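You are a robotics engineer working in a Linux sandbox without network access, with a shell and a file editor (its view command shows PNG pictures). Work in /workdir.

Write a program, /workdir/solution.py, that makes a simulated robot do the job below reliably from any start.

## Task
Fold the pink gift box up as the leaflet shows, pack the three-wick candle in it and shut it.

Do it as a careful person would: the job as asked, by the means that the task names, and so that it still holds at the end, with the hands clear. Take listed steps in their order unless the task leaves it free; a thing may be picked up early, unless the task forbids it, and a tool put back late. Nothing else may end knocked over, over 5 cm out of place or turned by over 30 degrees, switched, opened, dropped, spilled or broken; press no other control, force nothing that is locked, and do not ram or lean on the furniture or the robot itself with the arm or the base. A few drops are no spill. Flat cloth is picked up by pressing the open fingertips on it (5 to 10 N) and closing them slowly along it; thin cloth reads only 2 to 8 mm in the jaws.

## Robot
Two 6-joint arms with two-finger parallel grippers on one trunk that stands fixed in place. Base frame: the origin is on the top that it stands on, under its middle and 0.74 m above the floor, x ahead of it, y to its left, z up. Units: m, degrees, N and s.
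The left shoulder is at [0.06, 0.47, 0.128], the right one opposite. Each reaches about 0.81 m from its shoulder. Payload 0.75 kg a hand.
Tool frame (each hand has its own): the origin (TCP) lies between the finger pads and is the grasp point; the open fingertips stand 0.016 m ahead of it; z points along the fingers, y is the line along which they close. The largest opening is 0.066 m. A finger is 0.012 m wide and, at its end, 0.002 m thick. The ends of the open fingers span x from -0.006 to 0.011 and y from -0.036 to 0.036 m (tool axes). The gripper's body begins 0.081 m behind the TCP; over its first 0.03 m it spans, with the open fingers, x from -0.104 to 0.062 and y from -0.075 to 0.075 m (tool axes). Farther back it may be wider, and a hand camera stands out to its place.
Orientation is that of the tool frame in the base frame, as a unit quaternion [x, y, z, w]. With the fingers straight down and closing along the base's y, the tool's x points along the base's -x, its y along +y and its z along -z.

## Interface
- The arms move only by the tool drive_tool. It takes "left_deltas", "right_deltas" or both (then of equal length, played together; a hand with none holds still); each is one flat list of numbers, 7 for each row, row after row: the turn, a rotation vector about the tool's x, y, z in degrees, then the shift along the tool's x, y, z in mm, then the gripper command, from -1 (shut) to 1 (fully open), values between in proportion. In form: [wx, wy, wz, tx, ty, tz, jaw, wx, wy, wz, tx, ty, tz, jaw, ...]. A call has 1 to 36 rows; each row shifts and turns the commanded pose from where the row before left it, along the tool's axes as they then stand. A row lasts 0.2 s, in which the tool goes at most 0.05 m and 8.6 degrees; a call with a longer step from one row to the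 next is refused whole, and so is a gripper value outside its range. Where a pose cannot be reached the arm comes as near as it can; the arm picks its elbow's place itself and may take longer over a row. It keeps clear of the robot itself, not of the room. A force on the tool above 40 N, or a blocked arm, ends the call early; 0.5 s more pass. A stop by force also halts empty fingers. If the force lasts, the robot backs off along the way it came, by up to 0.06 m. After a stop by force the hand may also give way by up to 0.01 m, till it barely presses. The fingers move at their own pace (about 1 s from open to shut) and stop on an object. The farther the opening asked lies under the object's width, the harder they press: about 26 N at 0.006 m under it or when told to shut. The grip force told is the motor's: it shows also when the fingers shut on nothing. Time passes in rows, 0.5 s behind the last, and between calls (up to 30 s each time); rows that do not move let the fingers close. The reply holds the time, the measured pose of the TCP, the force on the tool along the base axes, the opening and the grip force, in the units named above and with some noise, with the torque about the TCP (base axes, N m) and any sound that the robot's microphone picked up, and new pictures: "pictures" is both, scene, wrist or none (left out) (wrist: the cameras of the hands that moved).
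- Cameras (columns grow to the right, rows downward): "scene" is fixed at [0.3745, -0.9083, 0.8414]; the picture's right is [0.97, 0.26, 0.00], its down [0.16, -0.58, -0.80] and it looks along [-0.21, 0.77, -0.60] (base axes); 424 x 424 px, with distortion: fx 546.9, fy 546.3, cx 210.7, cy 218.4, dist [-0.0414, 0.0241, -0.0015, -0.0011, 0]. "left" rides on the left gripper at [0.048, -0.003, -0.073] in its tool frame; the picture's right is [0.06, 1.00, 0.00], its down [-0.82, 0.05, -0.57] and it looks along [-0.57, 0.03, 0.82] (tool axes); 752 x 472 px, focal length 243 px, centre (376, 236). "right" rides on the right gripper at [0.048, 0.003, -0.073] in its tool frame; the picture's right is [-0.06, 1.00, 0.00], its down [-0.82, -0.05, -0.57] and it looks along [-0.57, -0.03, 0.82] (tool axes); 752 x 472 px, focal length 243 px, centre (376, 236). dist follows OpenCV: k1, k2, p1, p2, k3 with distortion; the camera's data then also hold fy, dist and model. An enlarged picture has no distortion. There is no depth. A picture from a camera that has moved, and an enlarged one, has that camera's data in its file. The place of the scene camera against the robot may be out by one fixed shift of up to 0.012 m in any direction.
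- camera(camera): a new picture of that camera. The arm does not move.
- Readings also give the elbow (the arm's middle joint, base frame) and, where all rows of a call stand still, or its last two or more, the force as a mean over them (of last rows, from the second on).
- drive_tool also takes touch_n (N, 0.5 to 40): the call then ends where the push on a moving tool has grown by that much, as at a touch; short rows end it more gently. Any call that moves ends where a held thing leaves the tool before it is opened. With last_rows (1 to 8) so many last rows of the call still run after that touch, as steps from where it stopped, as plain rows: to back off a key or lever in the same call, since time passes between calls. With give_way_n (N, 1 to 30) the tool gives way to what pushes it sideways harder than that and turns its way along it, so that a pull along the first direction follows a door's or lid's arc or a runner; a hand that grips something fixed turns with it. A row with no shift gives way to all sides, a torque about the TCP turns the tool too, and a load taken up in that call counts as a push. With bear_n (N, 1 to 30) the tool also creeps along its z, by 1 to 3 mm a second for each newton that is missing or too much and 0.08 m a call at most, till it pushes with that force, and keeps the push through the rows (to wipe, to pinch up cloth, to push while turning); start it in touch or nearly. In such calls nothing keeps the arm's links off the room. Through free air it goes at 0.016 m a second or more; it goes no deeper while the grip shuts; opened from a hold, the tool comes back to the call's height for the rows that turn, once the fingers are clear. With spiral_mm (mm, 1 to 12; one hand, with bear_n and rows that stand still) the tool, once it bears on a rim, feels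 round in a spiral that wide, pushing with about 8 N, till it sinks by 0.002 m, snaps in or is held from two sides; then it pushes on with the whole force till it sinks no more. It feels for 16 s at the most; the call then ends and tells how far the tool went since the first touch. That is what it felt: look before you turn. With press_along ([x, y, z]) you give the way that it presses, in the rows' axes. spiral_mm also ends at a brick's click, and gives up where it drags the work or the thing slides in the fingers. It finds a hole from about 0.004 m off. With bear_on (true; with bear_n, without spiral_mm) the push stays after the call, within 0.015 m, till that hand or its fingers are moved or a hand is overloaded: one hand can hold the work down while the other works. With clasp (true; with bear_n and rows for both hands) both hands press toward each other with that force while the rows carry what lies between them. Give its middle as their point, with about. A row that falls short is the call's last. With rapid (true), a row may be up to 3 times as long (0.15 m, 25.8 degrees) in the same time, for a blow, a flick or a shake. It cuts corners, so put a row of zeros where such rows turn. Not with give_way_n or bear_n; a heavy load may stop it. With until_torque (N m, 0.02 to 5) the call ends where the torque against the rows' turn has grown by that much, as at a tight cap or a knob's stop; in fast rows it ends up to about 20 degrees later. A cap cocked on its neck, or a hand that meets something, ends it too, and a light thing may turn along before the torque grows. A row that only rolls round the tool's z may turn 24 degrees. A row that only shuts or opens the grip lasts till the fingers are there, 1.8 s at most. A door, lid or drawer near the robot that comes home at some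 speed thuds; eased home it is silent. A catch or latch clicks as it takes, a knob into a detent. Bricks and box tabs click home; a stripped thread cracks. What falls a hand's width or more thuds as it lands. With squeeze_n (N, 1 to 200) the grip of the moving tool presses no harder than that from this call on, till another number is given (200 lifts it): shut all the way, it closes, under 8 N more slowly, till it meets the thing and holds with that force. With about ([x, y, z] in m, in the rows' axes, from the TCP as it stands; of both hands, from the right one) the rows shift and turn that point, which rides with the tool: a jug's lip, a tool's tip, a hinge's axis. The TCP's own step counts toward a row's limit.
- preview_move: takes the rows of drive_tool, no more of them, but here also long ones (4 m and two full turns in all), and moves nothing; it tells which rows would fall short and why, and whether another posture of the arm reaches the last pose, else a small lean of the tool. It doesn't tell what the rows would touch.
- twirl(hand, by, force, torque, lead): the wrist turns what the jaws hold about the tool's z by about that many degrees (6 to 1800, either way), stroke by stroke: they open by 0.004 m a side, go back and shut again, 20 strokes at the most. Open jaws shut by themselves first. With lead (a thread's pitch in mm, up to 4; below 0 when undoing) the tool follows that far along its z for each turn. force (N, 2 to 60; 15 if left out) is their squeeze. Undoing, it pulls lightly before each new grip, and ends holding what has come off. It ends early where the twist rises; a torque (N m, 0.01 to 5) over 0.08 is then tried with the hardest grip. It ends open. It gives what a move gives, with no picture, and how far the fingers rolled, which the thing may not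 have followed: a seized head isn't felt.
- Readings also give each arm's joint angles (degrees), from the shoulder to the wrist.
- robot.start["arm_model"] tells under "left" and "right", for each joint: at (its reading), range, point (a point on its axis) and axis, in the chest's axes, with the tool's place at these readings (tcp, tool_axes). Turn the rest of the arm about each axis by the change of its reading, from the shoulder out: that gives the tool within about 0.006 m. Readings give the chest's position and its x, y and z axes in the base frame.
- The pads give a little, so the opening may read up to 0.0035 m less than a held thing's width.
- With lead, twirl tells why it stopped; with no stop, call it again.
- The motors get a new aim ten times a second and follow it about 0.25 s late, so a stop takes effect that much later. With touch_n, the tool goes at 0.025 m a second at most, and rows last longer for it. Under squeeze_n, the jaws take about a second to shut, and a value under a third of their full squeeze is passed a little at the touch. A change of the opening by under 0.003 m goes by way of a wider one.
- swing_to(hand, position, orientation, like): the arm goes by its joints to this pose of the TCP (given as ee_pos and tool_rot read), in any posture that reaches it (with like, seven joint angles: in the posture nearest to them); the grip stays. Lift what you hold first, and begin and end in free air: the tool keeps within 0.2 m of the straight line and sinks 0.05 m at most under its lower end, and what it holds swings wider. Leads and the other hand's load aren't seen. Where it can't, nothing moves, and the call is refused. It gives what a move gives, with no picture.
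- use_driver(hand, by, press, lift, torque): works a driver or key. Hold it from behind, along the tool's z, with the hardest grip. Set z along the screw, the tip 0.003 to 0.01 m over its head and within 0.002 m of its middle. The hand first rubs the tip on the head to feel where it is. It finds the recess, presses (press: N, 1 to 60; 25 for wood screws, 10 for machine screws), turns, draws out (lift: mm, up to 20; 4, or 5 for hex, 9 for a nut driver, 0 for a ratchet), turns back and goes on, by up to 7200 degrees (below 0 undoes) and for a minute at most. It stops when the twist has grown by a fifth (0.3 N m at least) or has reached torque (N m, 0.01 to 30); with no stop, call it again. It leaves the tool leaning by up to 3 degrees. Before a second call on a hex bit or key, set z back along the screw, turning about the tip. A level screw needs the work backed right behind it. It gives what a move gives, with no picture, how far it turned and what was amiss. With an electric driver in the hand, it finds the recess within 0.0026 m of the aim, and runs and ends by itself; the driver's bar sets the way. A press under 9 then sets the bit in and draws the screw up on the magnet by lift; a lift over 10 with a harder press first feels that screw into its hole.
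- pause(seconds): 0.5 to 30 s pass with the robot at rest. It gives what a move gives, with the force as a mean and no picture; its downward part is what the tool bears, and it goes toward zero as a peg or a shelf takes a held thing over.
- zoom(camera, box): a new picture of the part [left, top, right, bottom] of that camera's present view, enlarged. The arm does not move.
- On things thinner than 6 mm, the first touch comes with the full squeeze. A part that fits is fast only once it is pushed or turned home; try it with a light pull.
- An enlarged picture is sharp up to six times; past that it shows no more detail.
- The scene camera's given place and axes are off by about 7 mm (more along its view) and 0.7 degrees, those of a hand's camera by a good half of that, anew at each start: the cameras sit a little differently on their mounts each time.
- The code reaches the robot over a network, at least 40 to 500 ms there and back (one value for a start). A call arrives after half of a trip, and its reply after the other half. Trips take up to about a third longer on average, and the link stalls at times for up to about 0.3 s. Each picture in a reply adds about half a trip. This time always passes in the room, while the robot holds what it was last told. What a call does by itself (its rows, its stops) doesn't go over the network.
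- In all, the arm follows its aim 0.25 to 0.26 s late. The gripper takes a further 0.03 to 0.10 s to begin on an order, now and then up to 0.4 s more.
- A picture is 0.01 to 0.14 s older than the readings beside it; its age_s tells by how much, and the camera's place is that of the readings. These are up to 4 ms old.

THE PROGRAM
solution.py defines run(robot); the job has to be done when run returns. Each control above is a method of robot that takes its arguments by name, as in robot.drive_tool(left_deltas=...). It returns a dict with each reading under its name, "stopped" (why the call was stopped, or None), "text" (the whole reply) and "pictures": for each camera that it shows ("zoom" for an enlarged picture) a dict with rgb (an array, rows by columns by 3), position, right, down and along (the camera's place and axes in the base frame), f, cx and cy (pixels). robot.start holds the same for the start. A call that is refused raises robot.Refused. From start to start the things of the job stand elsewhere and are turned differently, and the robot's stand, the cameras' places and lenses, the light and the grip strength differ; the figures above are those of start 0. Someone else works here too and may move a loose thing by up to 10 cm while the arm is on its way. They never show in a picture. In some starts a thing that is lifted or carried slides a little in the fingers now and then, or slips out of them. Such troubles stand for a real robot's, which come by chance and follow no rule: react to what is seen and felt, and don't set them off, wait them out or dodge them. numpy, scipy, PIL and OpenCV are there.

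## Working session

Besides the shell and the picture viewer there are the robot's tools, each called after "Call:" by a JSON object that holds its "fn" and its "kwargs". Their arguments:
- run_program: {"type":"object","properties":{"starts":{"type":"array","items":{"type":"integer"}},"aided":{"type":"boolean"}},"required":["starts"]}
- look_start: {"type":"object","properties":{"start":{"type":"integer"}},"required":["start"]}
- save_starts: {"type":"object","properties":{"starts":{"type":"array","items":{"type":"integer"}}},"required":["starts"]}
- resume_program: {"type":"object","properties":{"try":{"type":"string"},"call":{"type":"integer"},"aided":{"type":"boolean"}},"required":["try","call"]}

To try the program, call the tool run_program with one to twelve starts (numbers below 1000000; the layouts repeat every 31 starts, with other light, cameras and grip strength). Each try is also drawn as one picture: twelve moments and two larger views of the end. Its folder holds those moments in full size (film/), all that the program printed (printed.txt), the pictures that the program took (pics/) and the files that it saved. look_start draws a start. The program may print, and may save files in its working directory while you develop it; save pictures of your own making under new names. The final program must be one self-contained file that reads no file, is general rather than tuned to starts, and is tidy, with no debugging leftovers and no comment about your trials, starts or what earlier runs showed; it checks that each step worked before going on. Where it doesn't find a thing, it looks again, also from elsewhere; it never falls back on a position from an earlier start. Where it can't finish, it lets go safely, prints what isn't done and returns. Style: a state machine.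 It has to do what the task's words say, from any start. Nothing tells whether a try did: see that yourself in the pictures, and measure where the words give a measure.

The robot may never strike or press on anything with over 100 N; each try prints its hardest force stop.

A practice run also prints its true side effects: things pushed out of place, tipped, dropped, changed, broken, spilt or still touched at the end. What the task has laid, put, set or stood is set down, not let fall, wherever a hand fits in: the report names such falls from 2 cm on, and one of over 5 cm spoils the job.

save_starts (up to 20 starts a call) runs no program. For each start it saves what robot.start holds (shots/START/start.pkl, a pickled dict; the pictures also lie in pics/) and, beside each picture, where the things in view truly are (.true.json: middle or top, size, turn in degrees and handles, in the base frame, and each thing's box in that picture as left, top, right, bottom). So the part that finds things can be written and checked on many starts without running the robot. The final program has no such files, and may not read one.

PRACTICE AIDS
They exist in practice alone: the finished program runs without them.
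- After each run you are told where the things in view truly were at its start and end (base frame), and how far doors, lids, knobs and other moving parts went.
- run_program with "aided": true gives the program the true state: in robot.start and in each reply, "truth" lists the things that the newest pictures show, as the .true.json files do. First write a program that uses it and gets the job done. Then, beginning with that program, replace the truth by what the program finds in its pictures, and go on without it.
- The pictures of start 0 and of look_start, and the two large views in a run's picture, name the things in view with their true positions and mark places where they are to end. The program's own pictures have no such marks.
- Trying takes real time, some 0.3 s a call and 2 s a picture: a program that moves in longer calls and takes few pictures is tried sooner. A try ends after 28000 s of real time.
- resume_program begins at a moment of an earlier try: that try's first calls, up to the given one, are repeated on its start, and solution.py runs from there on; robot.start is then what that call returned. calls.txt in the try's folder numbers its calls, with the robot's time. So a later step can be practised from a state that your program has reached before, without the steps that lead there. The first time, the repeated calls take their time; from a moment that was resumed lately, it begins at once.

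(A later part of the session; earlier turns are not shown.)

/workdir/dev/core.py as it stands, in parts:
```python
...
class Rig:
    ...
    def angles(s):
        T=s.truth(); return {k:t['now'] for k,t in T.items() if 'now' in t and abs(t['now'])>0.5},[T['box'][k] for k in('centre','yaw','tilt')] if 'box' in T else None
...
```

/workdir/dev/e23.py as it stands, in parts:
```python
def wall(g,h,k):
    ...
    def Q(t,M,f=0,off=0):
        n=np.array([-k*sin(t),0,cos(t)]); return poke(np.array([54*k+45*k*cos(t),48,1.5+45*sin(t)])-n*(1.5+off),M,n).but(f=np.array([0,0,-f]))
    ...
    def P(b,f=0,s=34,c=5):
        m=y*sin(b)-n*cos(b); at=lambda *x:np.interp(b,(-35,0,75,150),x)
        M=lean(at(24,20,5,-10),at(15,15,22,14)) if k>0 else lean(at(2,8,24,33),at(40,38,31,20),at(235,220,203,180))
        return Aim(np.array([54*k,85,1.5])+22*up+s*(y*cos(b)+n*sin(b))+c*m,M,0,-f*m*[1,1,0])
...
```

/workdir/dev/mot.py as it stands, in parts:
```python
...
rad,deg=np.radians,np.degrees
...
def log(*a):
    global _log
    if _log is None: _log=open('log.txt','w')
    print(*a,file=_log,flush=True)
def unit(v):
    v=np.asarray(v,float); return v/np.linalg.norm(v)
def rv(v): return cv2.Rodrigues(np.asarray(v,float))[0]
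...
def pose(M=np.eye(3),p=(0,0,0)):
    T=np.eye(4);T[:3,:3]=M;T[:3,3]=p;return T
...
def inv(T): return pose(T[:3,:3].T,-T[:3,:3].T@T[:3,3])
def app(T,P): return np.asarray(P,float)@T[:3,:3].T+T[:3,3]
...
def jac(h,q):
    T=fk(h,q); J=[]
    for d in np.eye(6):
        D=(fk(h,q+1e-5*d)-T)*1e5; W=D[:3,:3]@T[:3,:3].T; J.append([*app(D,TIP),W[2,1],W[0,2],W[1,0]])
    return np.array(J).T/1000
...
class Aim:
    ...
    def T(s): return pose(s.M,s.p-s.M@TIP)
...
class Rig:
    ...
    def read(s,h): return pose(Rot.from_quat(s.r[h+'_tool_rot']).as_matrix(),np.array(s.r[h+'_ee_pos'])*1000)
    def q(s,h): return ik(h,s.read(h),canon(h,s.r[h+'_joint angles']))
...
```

View /workdir/pics/m1.png

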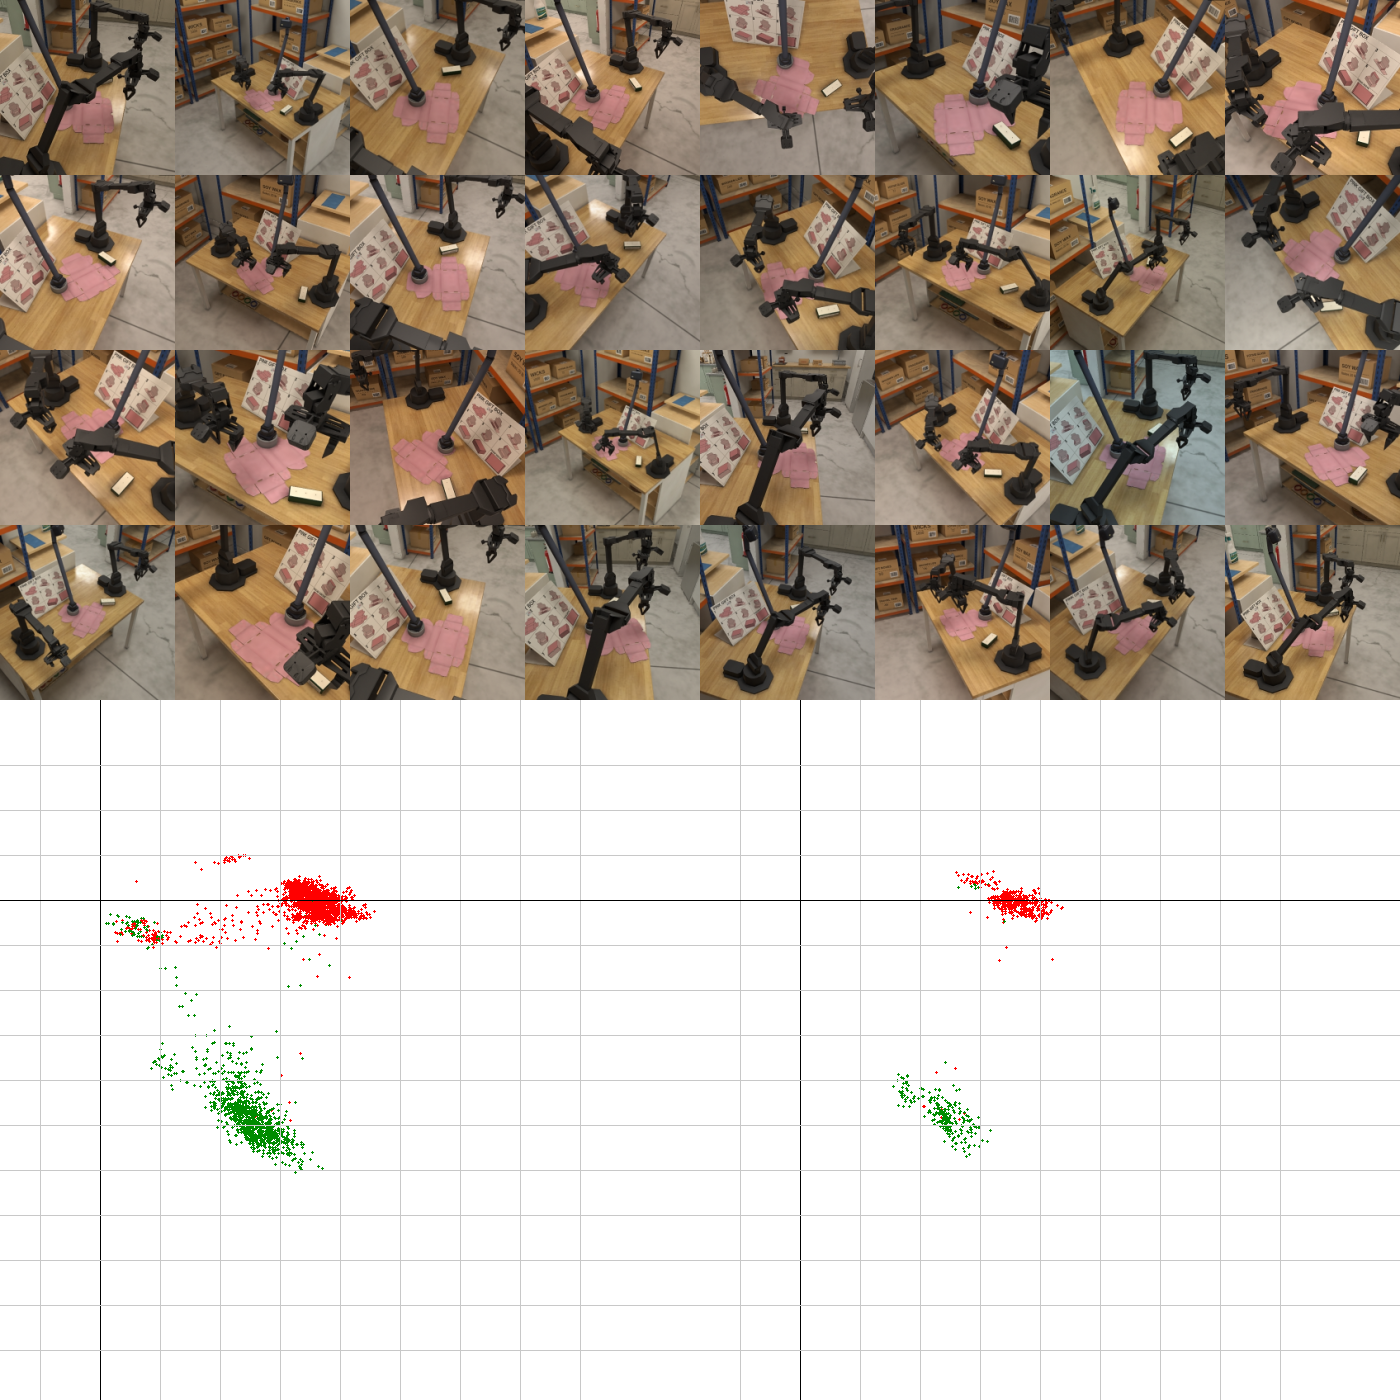

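```bash
cd /workdir; cat > /tmp/fg.py <<'E'
exec(open('/workdir/dev/mot.py').read())
ims=[]
for i,h in((1,L),(7,L),(7,R),(29,R)):
    box,D=pickle.load(open(f'/workdir/runs/019_start{i}/e9.pkl','rb')); P=[d for d in D if d['pic'] and d['h']==h]
    st=np.array([cv2.imdecode(d['pic']['rgb'],1) for d in P]); p=P[0]['pic']
    M=inv(P[0]['T'])@pose(np.column_stack([p['right'],p['down'],p['along']]),np.array(p['position'])*1000); print(h,M.round(4).tolist(),P[0]['gap'])
    im=np.quantile(st[:6],.8,axis=0).astype('u1'); im=cv2.resize(im[160:460,200:560],None,fx=2.2,fy=2.2,interpolation=cv2.INTER_CUBIC)
    for s in(1,-1):
        for q in((-1,33,16),(10,33,16),(10,35,16),(-19,38,-36),(20,38,-36),(20,57,-36)):
            d=app(inv(M),np.array(q)*[1,s,1]); u,v=d[:2]/d[2]*p['f']+(376,236); cv2.circle(im,(int((u-200)*2.2),int((v-160)*2.2)),2,(0,255,0),-1)
    ims.append((255*(im/255)**.6).astype('u1'))
cv2.imwrite('/workdir/pics/m1.png',np.vstack([np.hstack(ims[:2]),np.hstack(ims[2:])])[...,::-1])
E
python3 /tmp/fg.py
```

```text
left [[0.0586, -0.8162, -0.5748, 48.4958], [0.9983, 0.0487, 0.0326, -3.1957], [0.0014, -0.5757, 0.8177, -73.1349], [0.0, 0.0, 0.0, 1.0]] 0.0661
left [[0.06, -0.8171, -0.5733, 48.1358], [0.9982, 0.0499, 0.0333, -2.703], [0.0015, -0.5744, 0.8186, -72.4862], [0.0, 0.0, 0.0, 1.0]] 0.066
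right [[-0.0593, -0.8174, -0.5732, 45.9939], [0.9982, -0.0488, -0.0337, 2.5871], [-0.0003, -0.5742, 0.8187, -70.4582], [0.0, 0.0, 0.0, 1.0]] 0.0659
right [[-0.0614, -0.8168, -0.5738, 47.7382], [0.9981, -0.0493, -0.0366, 3.0801], [0.0016, -0.575, 0.8183, -73.2322], [0.0, 0.0, 0.0, 1.0]] 0.0661
```

View /workdir/pics/m1.png

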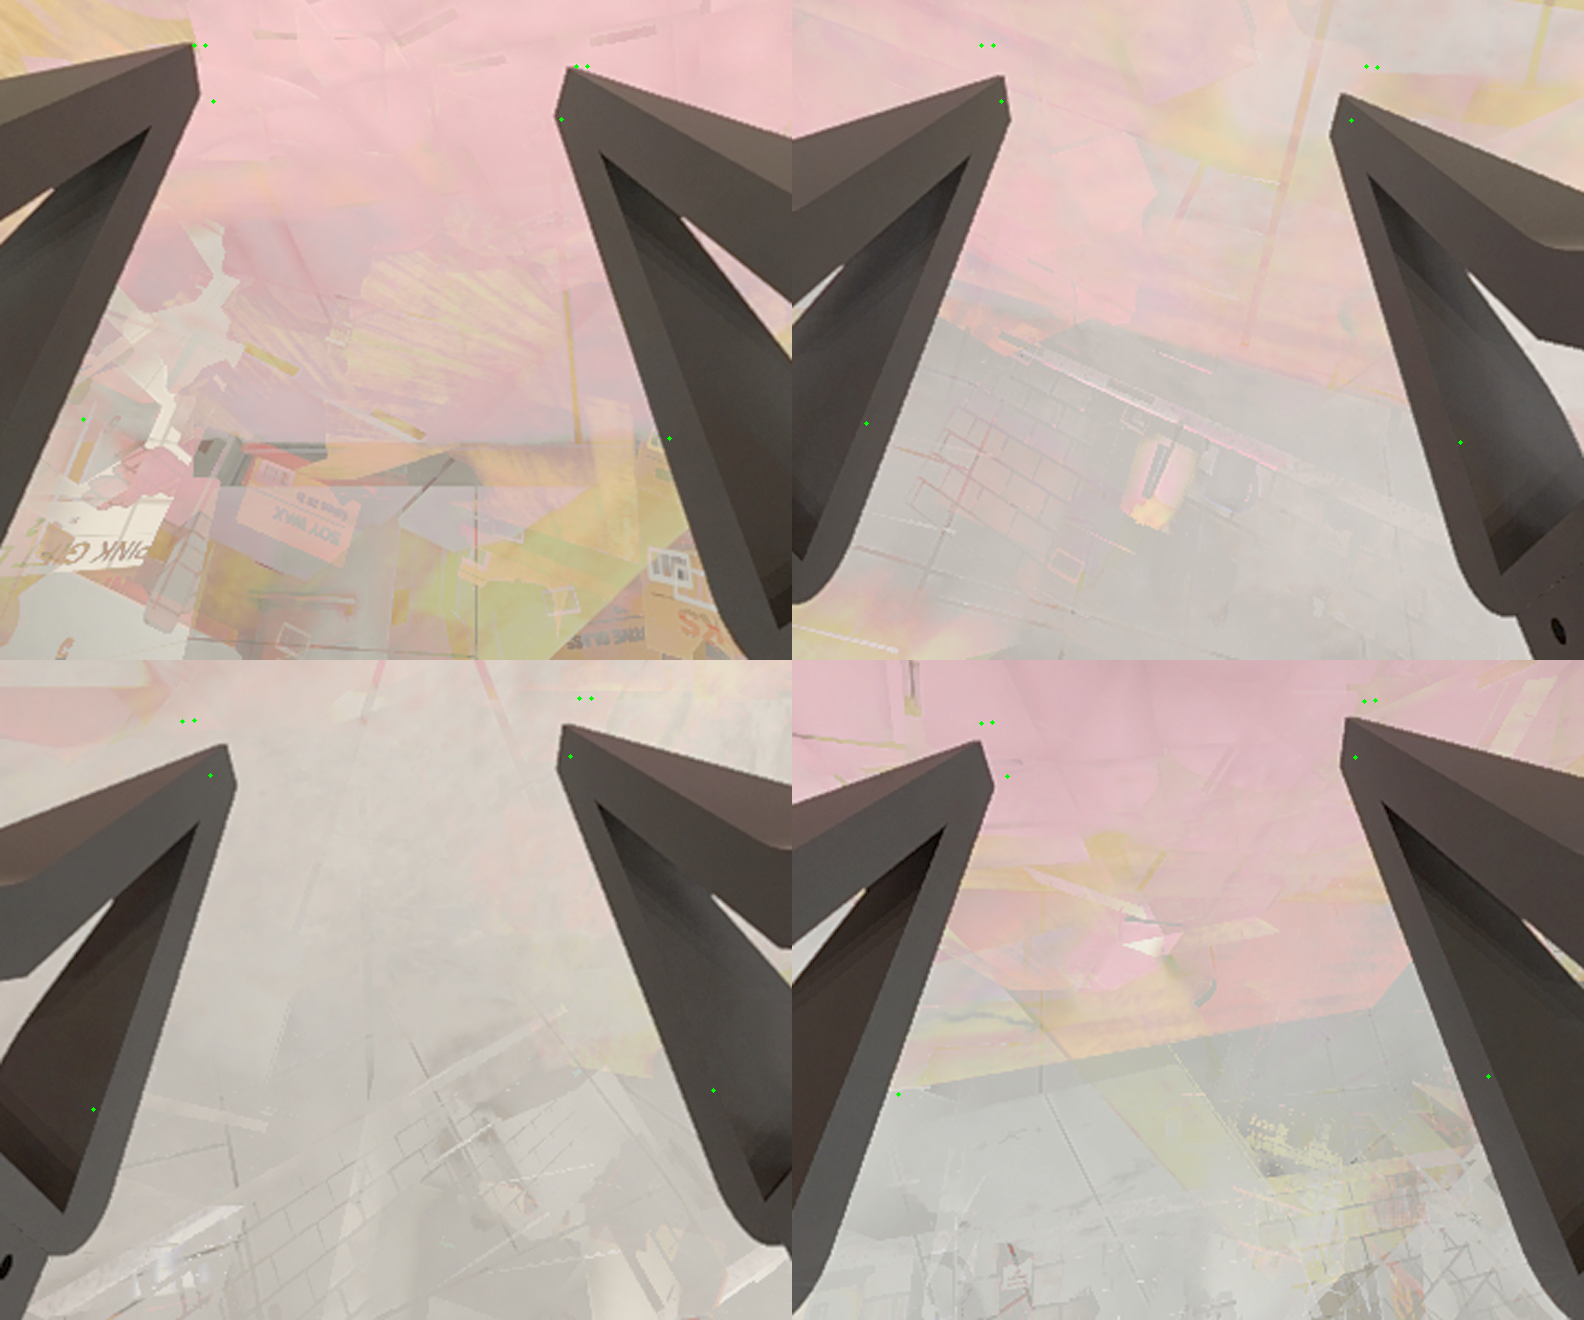

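```bash
cd /workdir; cat > /tmp/fg2.py <<'E'
exec(open('/workdir/dev/mot.py').read())
np.set_printoptions(precision=2)
def camT(p):
    u,_,v=np.linalg.svd(np.column_stack([p['right'],p['down'],p['along']])); return pose(u@v,np.array(p['position'])*1000)
def pts(G):
    A,B=G[:3],G[3:6]; dA=np.array([G[6],G[7],-1]); dB=np.array([G[8],G[9],-1]); P=[];Tn=[];I=[]
    for s in(1,-1):
        for k,(p,d,ts) in enumerate(((A,dA,np.linspace(3,24,12)),(A,B-A,np.linspace(.25,.75,6)),(B,dB,np.linspace(3,45,14)))):
            for t in ts: P.append((p+d*t)*[1,s,1]); Tn.append(unit(d)*[1,s,1]*(1 if k else -1)); I.append(s)
    return np.array(P),np.array(Tn),np.array(I)
def proj(M,f,P):
    d=app(inv(M),P); return d[:,:2]/d[:,2:]*f+(375.5,235.5)
def moved(M,x): return pose(rv(rad(x[3:]))@M[:3,:3],M[:3,3]+x[:3])
def measure(lum,M,f,G):
    P,Tn,I=pts(G); x=np.zeros(6)
    def geo(x):
        uv=proj(moved(M,x),f,P); t=proj(moved(M,x),f,P+Tn*.1)-uv; t/=np.linalg.norm(t,axis=1)[:,None]; return uv,t[:,::-1]*[-1,1]*I[:,None]
    uv,n=geo(x); get=lambda Q:map_coordinates(lum,[Q[...,1],Q[...,0]],order=1)
    S=np.array([(a,b) for a in range(-28,29,2) for b in range(-28,29,2)]); sc=np.clip(get(uv+S[:,None]+4*n)-get(uv+S[:,None]-4*n),0,.6).sum(1); sh=S[sc.argmax()]
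    tg=uv+sh; ok=np.ones(len(P),bool)
    for reach in(0,8,5,3,2):
        if reach:
            uv,n=geo(x); s=np.arange(-reach-1,reach+1.1,.25); pf=np.exp(get(uv[:,None]+n[:,None]*s[:,None])); gr=pf[:,8:]-pf[:,:-8]; k=gr.argmax(1)
            w=np.clip(gr-.4*gr.max(1)[:,None],0,None)*(abs(np.arange(gr.shape[1])-k[:,None])<7); tg=uv+n*((w*s[4:-4]).sum(1)/(w.sum(1)+1e-9))[:,None]; ok=gr.max(1)>25
        r=least_squares(lambda x:np.r_[((proj(moved(M,x),f,P)-tg)*n).sum(1)*ok/.5,x/[4,4,4,.4,.4,.4]],x,loss='soft_l1'); x=r.x
    return x,tg,n,ok,np.median(abs(r.fun[:-6][ok]))*.5
D=[]
for i in range(40):
    s=pickle.load(open(f'/workdir/shots/{i}/start.pkl','rb'))
    for h in HANDS:
        p=s['pictures'][h]; T=pose(Rot.from_quat(s[h+'_tool_rot']).as_matrix(),np.array(s[h+'_ee_pos'])*1000)
        D.append((np.log(p['rgb'].astype('f4').mean(2)+4),inv(T)@camT(p),p['f'],h))
print('given mounts',[(np.mean([d[1][:3,3] for d in D if d[3]==h],0),np.std([d[1][:3,3] for d in D if d[3]==h],0)) for h in HANDS])
G=np.array([9.,33,16,0,33,16,.2,.42,-.35,.1])
for it in range(4):
    Ms=[measure(d[0],d[1],d[2],G) for d in D]; good=[(d,m) for d,m in zip(D,Ms) if m[3].mean()>.8 and m[4]<(3,1,.4,.4)[it]]
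    def res(G):
        P=pts(G)[0]; out=[]
        for d,(x,tg,n,ok,_) in good:
            f=lambda x:np.r_[((proj(moved(d[1],x),d[2],P)-tg)*n).sum(1)*ok/.5,x/[4,4,4,.4,.4,.4]]; r=f(x); J=np.array([(f(x+e*1e-3)-r)*1e3 for e in np.eye(6)]).T
            out.append(r-J@np.linalg.lstsq(J,r,rcond=None)[0])
        return np.r_[np.concatenate(out)]
    r=least_squares(res,G,loss='soft_l1',max_nfev=12); G=r.x
    X=np.array([m[0] for d,m in good]); print(len(good),np.median([m[4] for m in Ms]),G,'\n  sd',np.sqrt(np.diag(np.linalg.inv(r.jac.T@r.jac))),X.mean(0),X.std(0))
E
time python3 /tmp/fg2.py
```

```text
given mounts [(array([ 47.71,  -2.61, -73.39]), array([0.58, 0.54, 0.2 ])), (array([ 47.71,   2.84, -72.94]), array([0.34, 0.19, 0.44]))]
67 0.36322401164208584 [ 9.19 33.16 16.03 -0.19 32.79 15.97  0.21  0.42 -0.33  0.08] 
  sd [1.45 1.27 3.46 1.77 1.25 3.44 0.01 0.02 0.01 0.01] [ 0.68  0.57 -1.06  0.39 -0.29  0.14] [2.84 2.97 3.04 0.63 0.36 0.52]
74 0.16888595720354613 [ 22.95  21.2  -15.98  16.88  20.79 -16.97   0.21   0.42  -0.34   0.09] 
  sd [1.57 1.25 3.25 1.91 1.23 3.19 0.   0.01 0.01 0.01] [ 0.46 -0.26  0.42  0.02 -0.13 -0.06] [2.88 2.54 3.46 0.26 0.2  0.31]
73 0.08827254826223038 [ 29.46  15.75 -30.83  24.96  15.44 -31.62   0.21   0.42  -0.35   0.1 ] 
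  sd [1.18 1.   2.55 1.45 0.98 2.49 0.   0.01 0.01 0.01] [-0.04 -0.25  0.31 -0.04  0.05 -0.1 ] [1.83 1.98 2.07 0.24 0.25 0.27]
47 0.0879497530880878 [ 35.21  10.68 -44.15  32.15  10.46 -44.74   0.21   0.43  -0.36   0.1 ] 
  sd [0.34 0.28 0.68 0.43 0.28 0.68 0.   0.01 0.01 0.01] [ 0.47  0.75 -0.15 -0.1   0.   -0.18] [1.55 1.68 1.64 0.22 0.25 0.23]
real	1m23.061s
user	1m12.614s
sys	0m0.599s
```

```bash
cd /workdir; sed -i 's/return np.r_\[np.concatenate(out)\]/return np.r_[np.concatenate(out)]/; s/    r=least_squares(res,G,loss=.soft_l1.,max_nfev=12); G=r.x/    fx=lambda g:np.r_[g[0],33,g[1:]]; r=least_squares(lambda g:res(fx(g)),np.delete(G,1),loss="soft_l1",max_nfev=12); G=fx(r.x)/; s/range(4):/range(3):/' /tmp/fg2.py; sed -i 's/^np.set_printoptions(precision=2)/np.set_printoptions(precision=3)/' /tmp/fg2.py; time python3 /tmp/fg2.py
```

```text
given mounts [(array([ 47.707,  -2.608, -73.386]), array([0.575, 0.537, 0.198])), (array([ 47.707,   2.842, -72.937]), array([0.342, 0.194, 0.437]))]
67 0.36322401164208584 [ 9.178 33.    16.021 -0.254 32.546 14.814  0.219  0.379 -0.295  0.066] 
  sd [0.546 0.576 0.588 0.156 0.707 0.006 0.021 0.015 0.008] [ 0.678  0.571 -1.059  0.388 -0.289  0.137] [2.838 2.97  3.038 0.628 0.357 0.522]
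74 0.13977278252688655 [ 9.253 33.    15.389 -0.153 32.34  13.746  0.209  0.411 -0.332  0.084] 
  sd [0.569 0.591 0.606 0.144 0.703 0.006 0.02  0.013 0.007] [ 0.39  -0.197  0.528  0.055 -0.177 -0.041] [2.773 2.373 3.449 0.271 0.235 0.308]
74 0.06774651321552166 [ 9.276 33.    15.384 -0.172 32.367 13.817  0.208  0.414 -0.335  0.085] 
  sd [0.57  0.587 0.608 0.144 0.701 0.006 0.02  0.014 0.007] [ 0.117 -0.325  0.099 -0.007 -0.014 -0.072] [2.831 2.497 3.424 0.237 0.214 0.295]
real	1m0.287s
user	0m47.554s
sys	0m0.624s
```

```bash
cd /workdir/src; python3 -c "import black" 2>&1; python3 -c "import pyflakes" 2>&1; python3 -c "import pycodestyle" 2>&1; python3 --version; cat ../runs/063_start29/pics/280_zoom.json | head -c 700; echo; cat ../runs/019_start7/pics/013_left.json | head -c 500; echo
cat > a_base.py <<'E'
"""Folds the pink gift box, packs the three-wick candle in it and shuts it.

Lengths are in mm, angles in degrees (joint angles in radians), forces in N. The box frame has its origin under
the middle of the box's floor, u toward the front wall and v toward the left wall. Moves are written for the left
hand and mirrored for the right one.
"""
from dataclasses import dataclass, field, replace

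import cv2
import numpy as np
from scipy.optimize import least_squares
from scipy.spatial.transform import Rotation

LEFT, RIGHT = 'left', 'right'
HANDS = (LEFT, RIGHT)
SIDE = {LEFT: 1, RIGHT: -1}
OTHER = {LEFT: RIGHT, RIGHT: LEFT}
X, Y, Z = np.eye(3)
rad, deg, norm = np.radians, np.degrees, np.linalg.norm


class Trouble(Exception):
    """A step did not go as it should."""


# ---------------------------------------------------------------------------------------------------- geometry

def sin(angle):
    return np.sin(rad(angle))


def cos(angle):
    return np.cos(rad(angle))


def vec(*parts):
    return np.array(parts, float)


def unit(vectors):
    return vectors / (norm(vectors, axis=-1, keepdims=True) + 1e-12)


def rot(vector):
    """The matrix of a rotation vector given in radians."""
    return cv2.Rodrigues(np.asarray(vector, float))[0]


def rotvec(matrix):
    return Rotation.from_matrix(matrix).as_rotvec()


def pose(axes=np.eye(3), origin=(0, 0, 0)):
    frame = np.eye(4)
    frame[:3, :3], frame[:3, 3] = axes, origin
    return frame


def place(x, y, turn):
    """A frame that lies on the table."""
    return pose(rot(Z * rad(turn)), (x, y, 0))


def heading(frame):
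    return deg(np.arctan2(frame[1, 0], frame[0, 0]))


def inverse(frame):
    return pose(frame[:3, :3].T, -frame[:3, :3].T @ frame[:3, 3])


def carry(frame, points):
    return np.asarray(points, float) @ frame[:3, :3].T + frame[:3, 3]


def nudged(frame, step):
    """The frame shifted by step[:3] and turned about its own origin by step[3:] degrees."""
    return pose(rot(rad(step[3:])) @ frame[:3, :3], frame[:3, 3] + step[:3])


def offset(frame, start):
    """The step by which start is nudged into frame."""
    return np.r_[frame[:3, 3] - start[:3, 3], deg(rotvec(frame[:3, :3] @ start[:3, :3].T))]


# --------------------------------------------------------------------------------------------------- arm model

SHOULDER = {hand: vec(60, 470 * SIDE[hand], 128) for hand in HANDS}
FLANGE = np.array([[0., 0, 1], [0, 1, 0], [-1, 0, 0]])
TIP = vec(4.5, 0, 16)
STIFFNESS = vec(43, 265, 227, 10.4, 37, 10.4)
FRICTION = rad([[-.2, -1.7, -.8, -.2, -.2, -.25], [.2, -.15, .3, .2, .3, .2]])


def forward(hand, q):
    upper = rot(Z * q[0]) @ rot(Y * q[1])
    fore = upper @ rot(Y * (q[2] - np.pi / 2))
    wrist = fore @ rot(X * q[3]) @ rot(Y * q[4]) @ rot(X * q[5])
    return pose(wrist @ FLANGE, SHOULDER[hand] + upper @ (60, 0, 300) + fore[:, 0] * 300 + wrist[:, 0] * 200)


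def postures(hand, tool):
    """The joint angles that reach a pose of the tool: with the wrist bent down, and with it bent up."""
    wrist = tool[:3, 3] - 200 * tool[:3, 2] - SHOULDER[hand]
    upper, crook = np.hypot(60, 300), np.arctan2(60, 300)
    reach = min(norm(wrist), upper + 299.9)
    waist = np.arctan2(wrist[1], wrist[0])
    shoulder = (np.arctan2(norm(wrist[:2]), wrist[2]) - crook
                - np.arccos((upper ** 2 + reach ** 2 - 300 ** 2) / (2 * upper * reach)))
    elbow = np.pi + crook - np.arccos((upper ** 2 + 300 ** 2 - reach ** 2) / (2 * upper * 300))
    m = (rot(Z * waist) @ rot(Y * (shoulder + elbow - np.pi / 2))).T @ tool[:3, :3] @ FLANGE.T
    return [vec(waist, shoulder, elbow, np.arctan2(s * m[1, 0], -s * m[2, 0]),
                s * np.arccos(np.clip(m[0, 0], -1, 1)), np.arctan2(s * m[0, 1], s * m[0, 2])) for s in (1, -1)]


def nearest_posture(hand, tool, near):
    return min(postures(hand, tool), key=lambda q: abs(q - near).sum())


def jacobian(hand, q):
    """Motion of the fingertips (m, radians) for a radian of each joint."""
    tool = forward(hand, q)
    columns = []
    for step in np.eye(6) * 1e-5:
        change = (forward(hand, q + step) - tool) * 1e5
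        spin = change[:3, :3] @ tool[:3, :3].T
        columns.append([*carry(change, TIP) / 1000, spin[2, 1], spin[0, 2], spin[1, 0]])
    return np.array(columns).T


E
cat > b_box.py <<'E'
# --------------------------------------------------------------------------------------------------- box model

def box_panels():
    """For each panel: its parent, a point of its crease, the way it points from there and its outline, all flat."""
    def both_halves(half):
        return half + [(u, -v) for u, v in half[::-1]]

    panels = {
        'floor': (None, (0, 0), (1, 0), both_halves([(54, 88.3), (-54, 88.3)])),
        'front': ('floor', (54, 0), (1, 0), both_halves([(96, 2), (97.5, 6), (101, 9.5), (106, 11), (106, 85.3),
                                                         (54, 85.3)])),
        'back': ('floor', (-54, 0), (-1, 0), both_halves([(-54, 85.3), (-107, 85.3)])),
        'lid': ('back', (-107, 0), (-1, 0), both_halves([(-107, 77), (-211.7, 77)])),
        'tuck': ('lid', (-211.7, 0), (-1, 0), both_halves([(-211.7, 73.3), (-236, 73.3), (-244, 71.5),
                                                           (-251.5, 66.5), (-256, 60), (-258, 52)]))}
    ear = [(56.5, 85), (103.8, 85), (102.3, 109), (88.3, 134), (60, 134), (56.5, 130.5)]
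    wing = [(-109.5, 77), (-110.5, 85), (-114, 92), (-120, 99), (-128, 106), (-140, 114), (-153, 121.3),
            (-189, 121.3), (-204.5, 77)]
    inner = [(50.5, 148.1), (48, 198), (38, 198), (38, 201), (18, 201), (18, 198)]
    for side, sign in SIDE.items():
        for name, parent, crease, outline in (
                ('front ear', 'front', 85, ear),
                ('back ear', 'back', 85, [(-u, v) for u, v in ear[::-1]]),
                ('wing', 'lid', 77, wing),
                ('outer', 'floor', 88.3, [(55, 88.3), (55, 141.3), (-55, 141.3), (-55, 88.3)]),
                ('top', f'{side} outer', 141.3, [(50.5, 141.3), (50.5, 148.1), (-50.5, 148.1), (-50.5, 141.3)]),
                ('inner', f'{side} top', 148.1, inner + [(-u, v) for u, v in inner[::-1]])):
            panels[f'{side} {name}'] = (parent, (0, crease * sign), (0, sign),
                                        [(u, v * sign) for u, v in outline[::sign]])
    return panels


PANELS = box_panels()
NAMES = list(PANELS)
CREASES = NAMES[1:]
FLAT = dict.fromkeys(CREASES, 0.)
CREASE_POINT = np.array([(*point, 1.5) for _, point, _, _ in PANELS.values()])
CREASE_AXIS = np.array([(way[1], -way[0], 0.) for _, _, way, _ in PANELS.values()])
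PARENT = [NAMES.index(parent or 'floor') for parent, *_ in PANELS.values()]
CANDLE = vec(125, 52, 34)


def folded(angles):
    """For each panel, the frame that takes its flat outline to its place in the box frame."""
    frames = [np.eye(4)]
    for k, name in enumerate(CREASES, 1):
        turn = rot(CREASE_AXIS[k] * rad(angles[name]))
        frames.append(frames[PARENT[k]] @ pose(turn, CREASE_POINT[k] - turn @ CREASE_POINT[k]))
    return np.array(frames)


def panel_chart():
    """The number of the panel at each half millimetre of the flat blank; -1 beside it."""
    chart = np.full((1200, 1200), -1, 'i2')
    for k, (*_, outline) in enumerate(PANELS.values()):
        cv2.fillPoly(chart, [np.round(np.array(outline)[:, ::-1] * 2 + 600).astype('i4')], k)
    return chart


CHART = panel_chart()


def panel_at(points):
    index = np.clip(np.round(points[..., :2] * 2 + 600), 0, 1199).astype(int)
    return CHART[index[..., 0], index[..., 1]]


def along_outline(outline, spacing):
    """Evenly spread points of a counter-clockwise outline, and the outward normal at each."""
    points, normals = [], []
    for start, end in zip(np.array(outline, float), np.roll(outline, -1, 0)):
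        count = max(1, round(norm(end - start) / spacing))
        points += [(*start + (end - start) * (k + .5) / count, 0) for k in range(count)]
        normals += [np.cross((*unit(end - start), 0), Z)] * count
    return np.array(points), np.array(normals)


def rim_samples():
    """Points on all panels' rims: place, normal, panel, and the crease that they lie on (0 on a cut edge)."""
    samples = []
    for k, (*_, outline) in enumerate(PANELS.values()):
        points, normals = along_outline(outline, 4)
        beside = panel_at(points + .8 * normals)
        crease = [k if j == PARENT[k] else j if j > 0 and PARENT[j] == k else 0 for j in beside]
        samples.append((points, normals, np.full(len(points), k), crease))
    return [np.concatenate(column) for column in zip(*samples)]


def turned_by():
    """Table of which crease (column) moves which panel (row)."""
    table = np.eye(len(NAMES))
    for k in range(1, len(NAMES)):
        table[k] += table[PARENT[k]]
    return table[:, 1:]


RIM, RIM_NORMAL, RIM_PANEL, RIM_CREASE = rim_samples()
TURNED_BY = turned_by()
FACE = np.array([(u, v, 1.5) for u in range(-250, 110, 14) for v in range(-196, 200, 14)])
FACE = FACE[panel_at(FACE) >= 0]


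@dataclass
class Box:
    """Where the box is, and how far each crease is folded."""
    frame: np.ndarray
    angles: dict

    def bent(self, angles):
        return Box(self.frame, {**self.angles, **angles})

    def panels(self):
        return self.frame @ folded(self.angles)

    def face_points(self):
        return on_panels(self.panels()[panel_at(FACE)], FACE)


def on_panels(frames, points):
    return np.einsum('nij,nj->ni', frames[:, :3, :3], points) + frames[:, :3, 3]


E
cat a_base.py b_box.py > /tmp/ab.py; cat >> /tmp/ab.py <<'E'
print(len(RIM),(RIM_CREASE==0).sum(),len(FACE))
for k,(*_,o) in PANELS.items(): print(k,cv2.contourArea(np.array(o,'f4'),True)>0,end='; ')
E
python3 /tmp/ab.py
```

```text
Traceback (most recent call last):
  File "<string>", line 1, in <module>
    import black
ModuleNotFoundError: No module named 'black'
Traceback (most recent call last):
  File "<string>", line 1, in <module>
    import pyflakes
ModuleNotFoundError: No module named 'pyflakes'
Traceback (most recent call last):
  File "<string>", line 1, in <module>
    import pycodestyle
ModuleNotFoundError: No module named 'pycodestyle'
Python 3.13.15
{"position": [0.699, 1.2342, 1.0032], "right": [-0.9195, 0.3931, 0.0], "down": [0.2215, 0.5181, -0.8261], "along": [-0.3248, -0.7596, -0.5635], "f": 2659.0, "cx": 266.2, "cy": 128.5, "age_s": 0.066}

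1311 491 503
floor True; front True; back True; lid True; tuck True; left front ear True; left back ear True; left wing True; left outer True; left top True; left inner True; right front ear True; right back ear True; right wing True; right outer True; right top True; right inner True; cat: ../runs/019_start7/pics/013_left.json: No such file or directory
```

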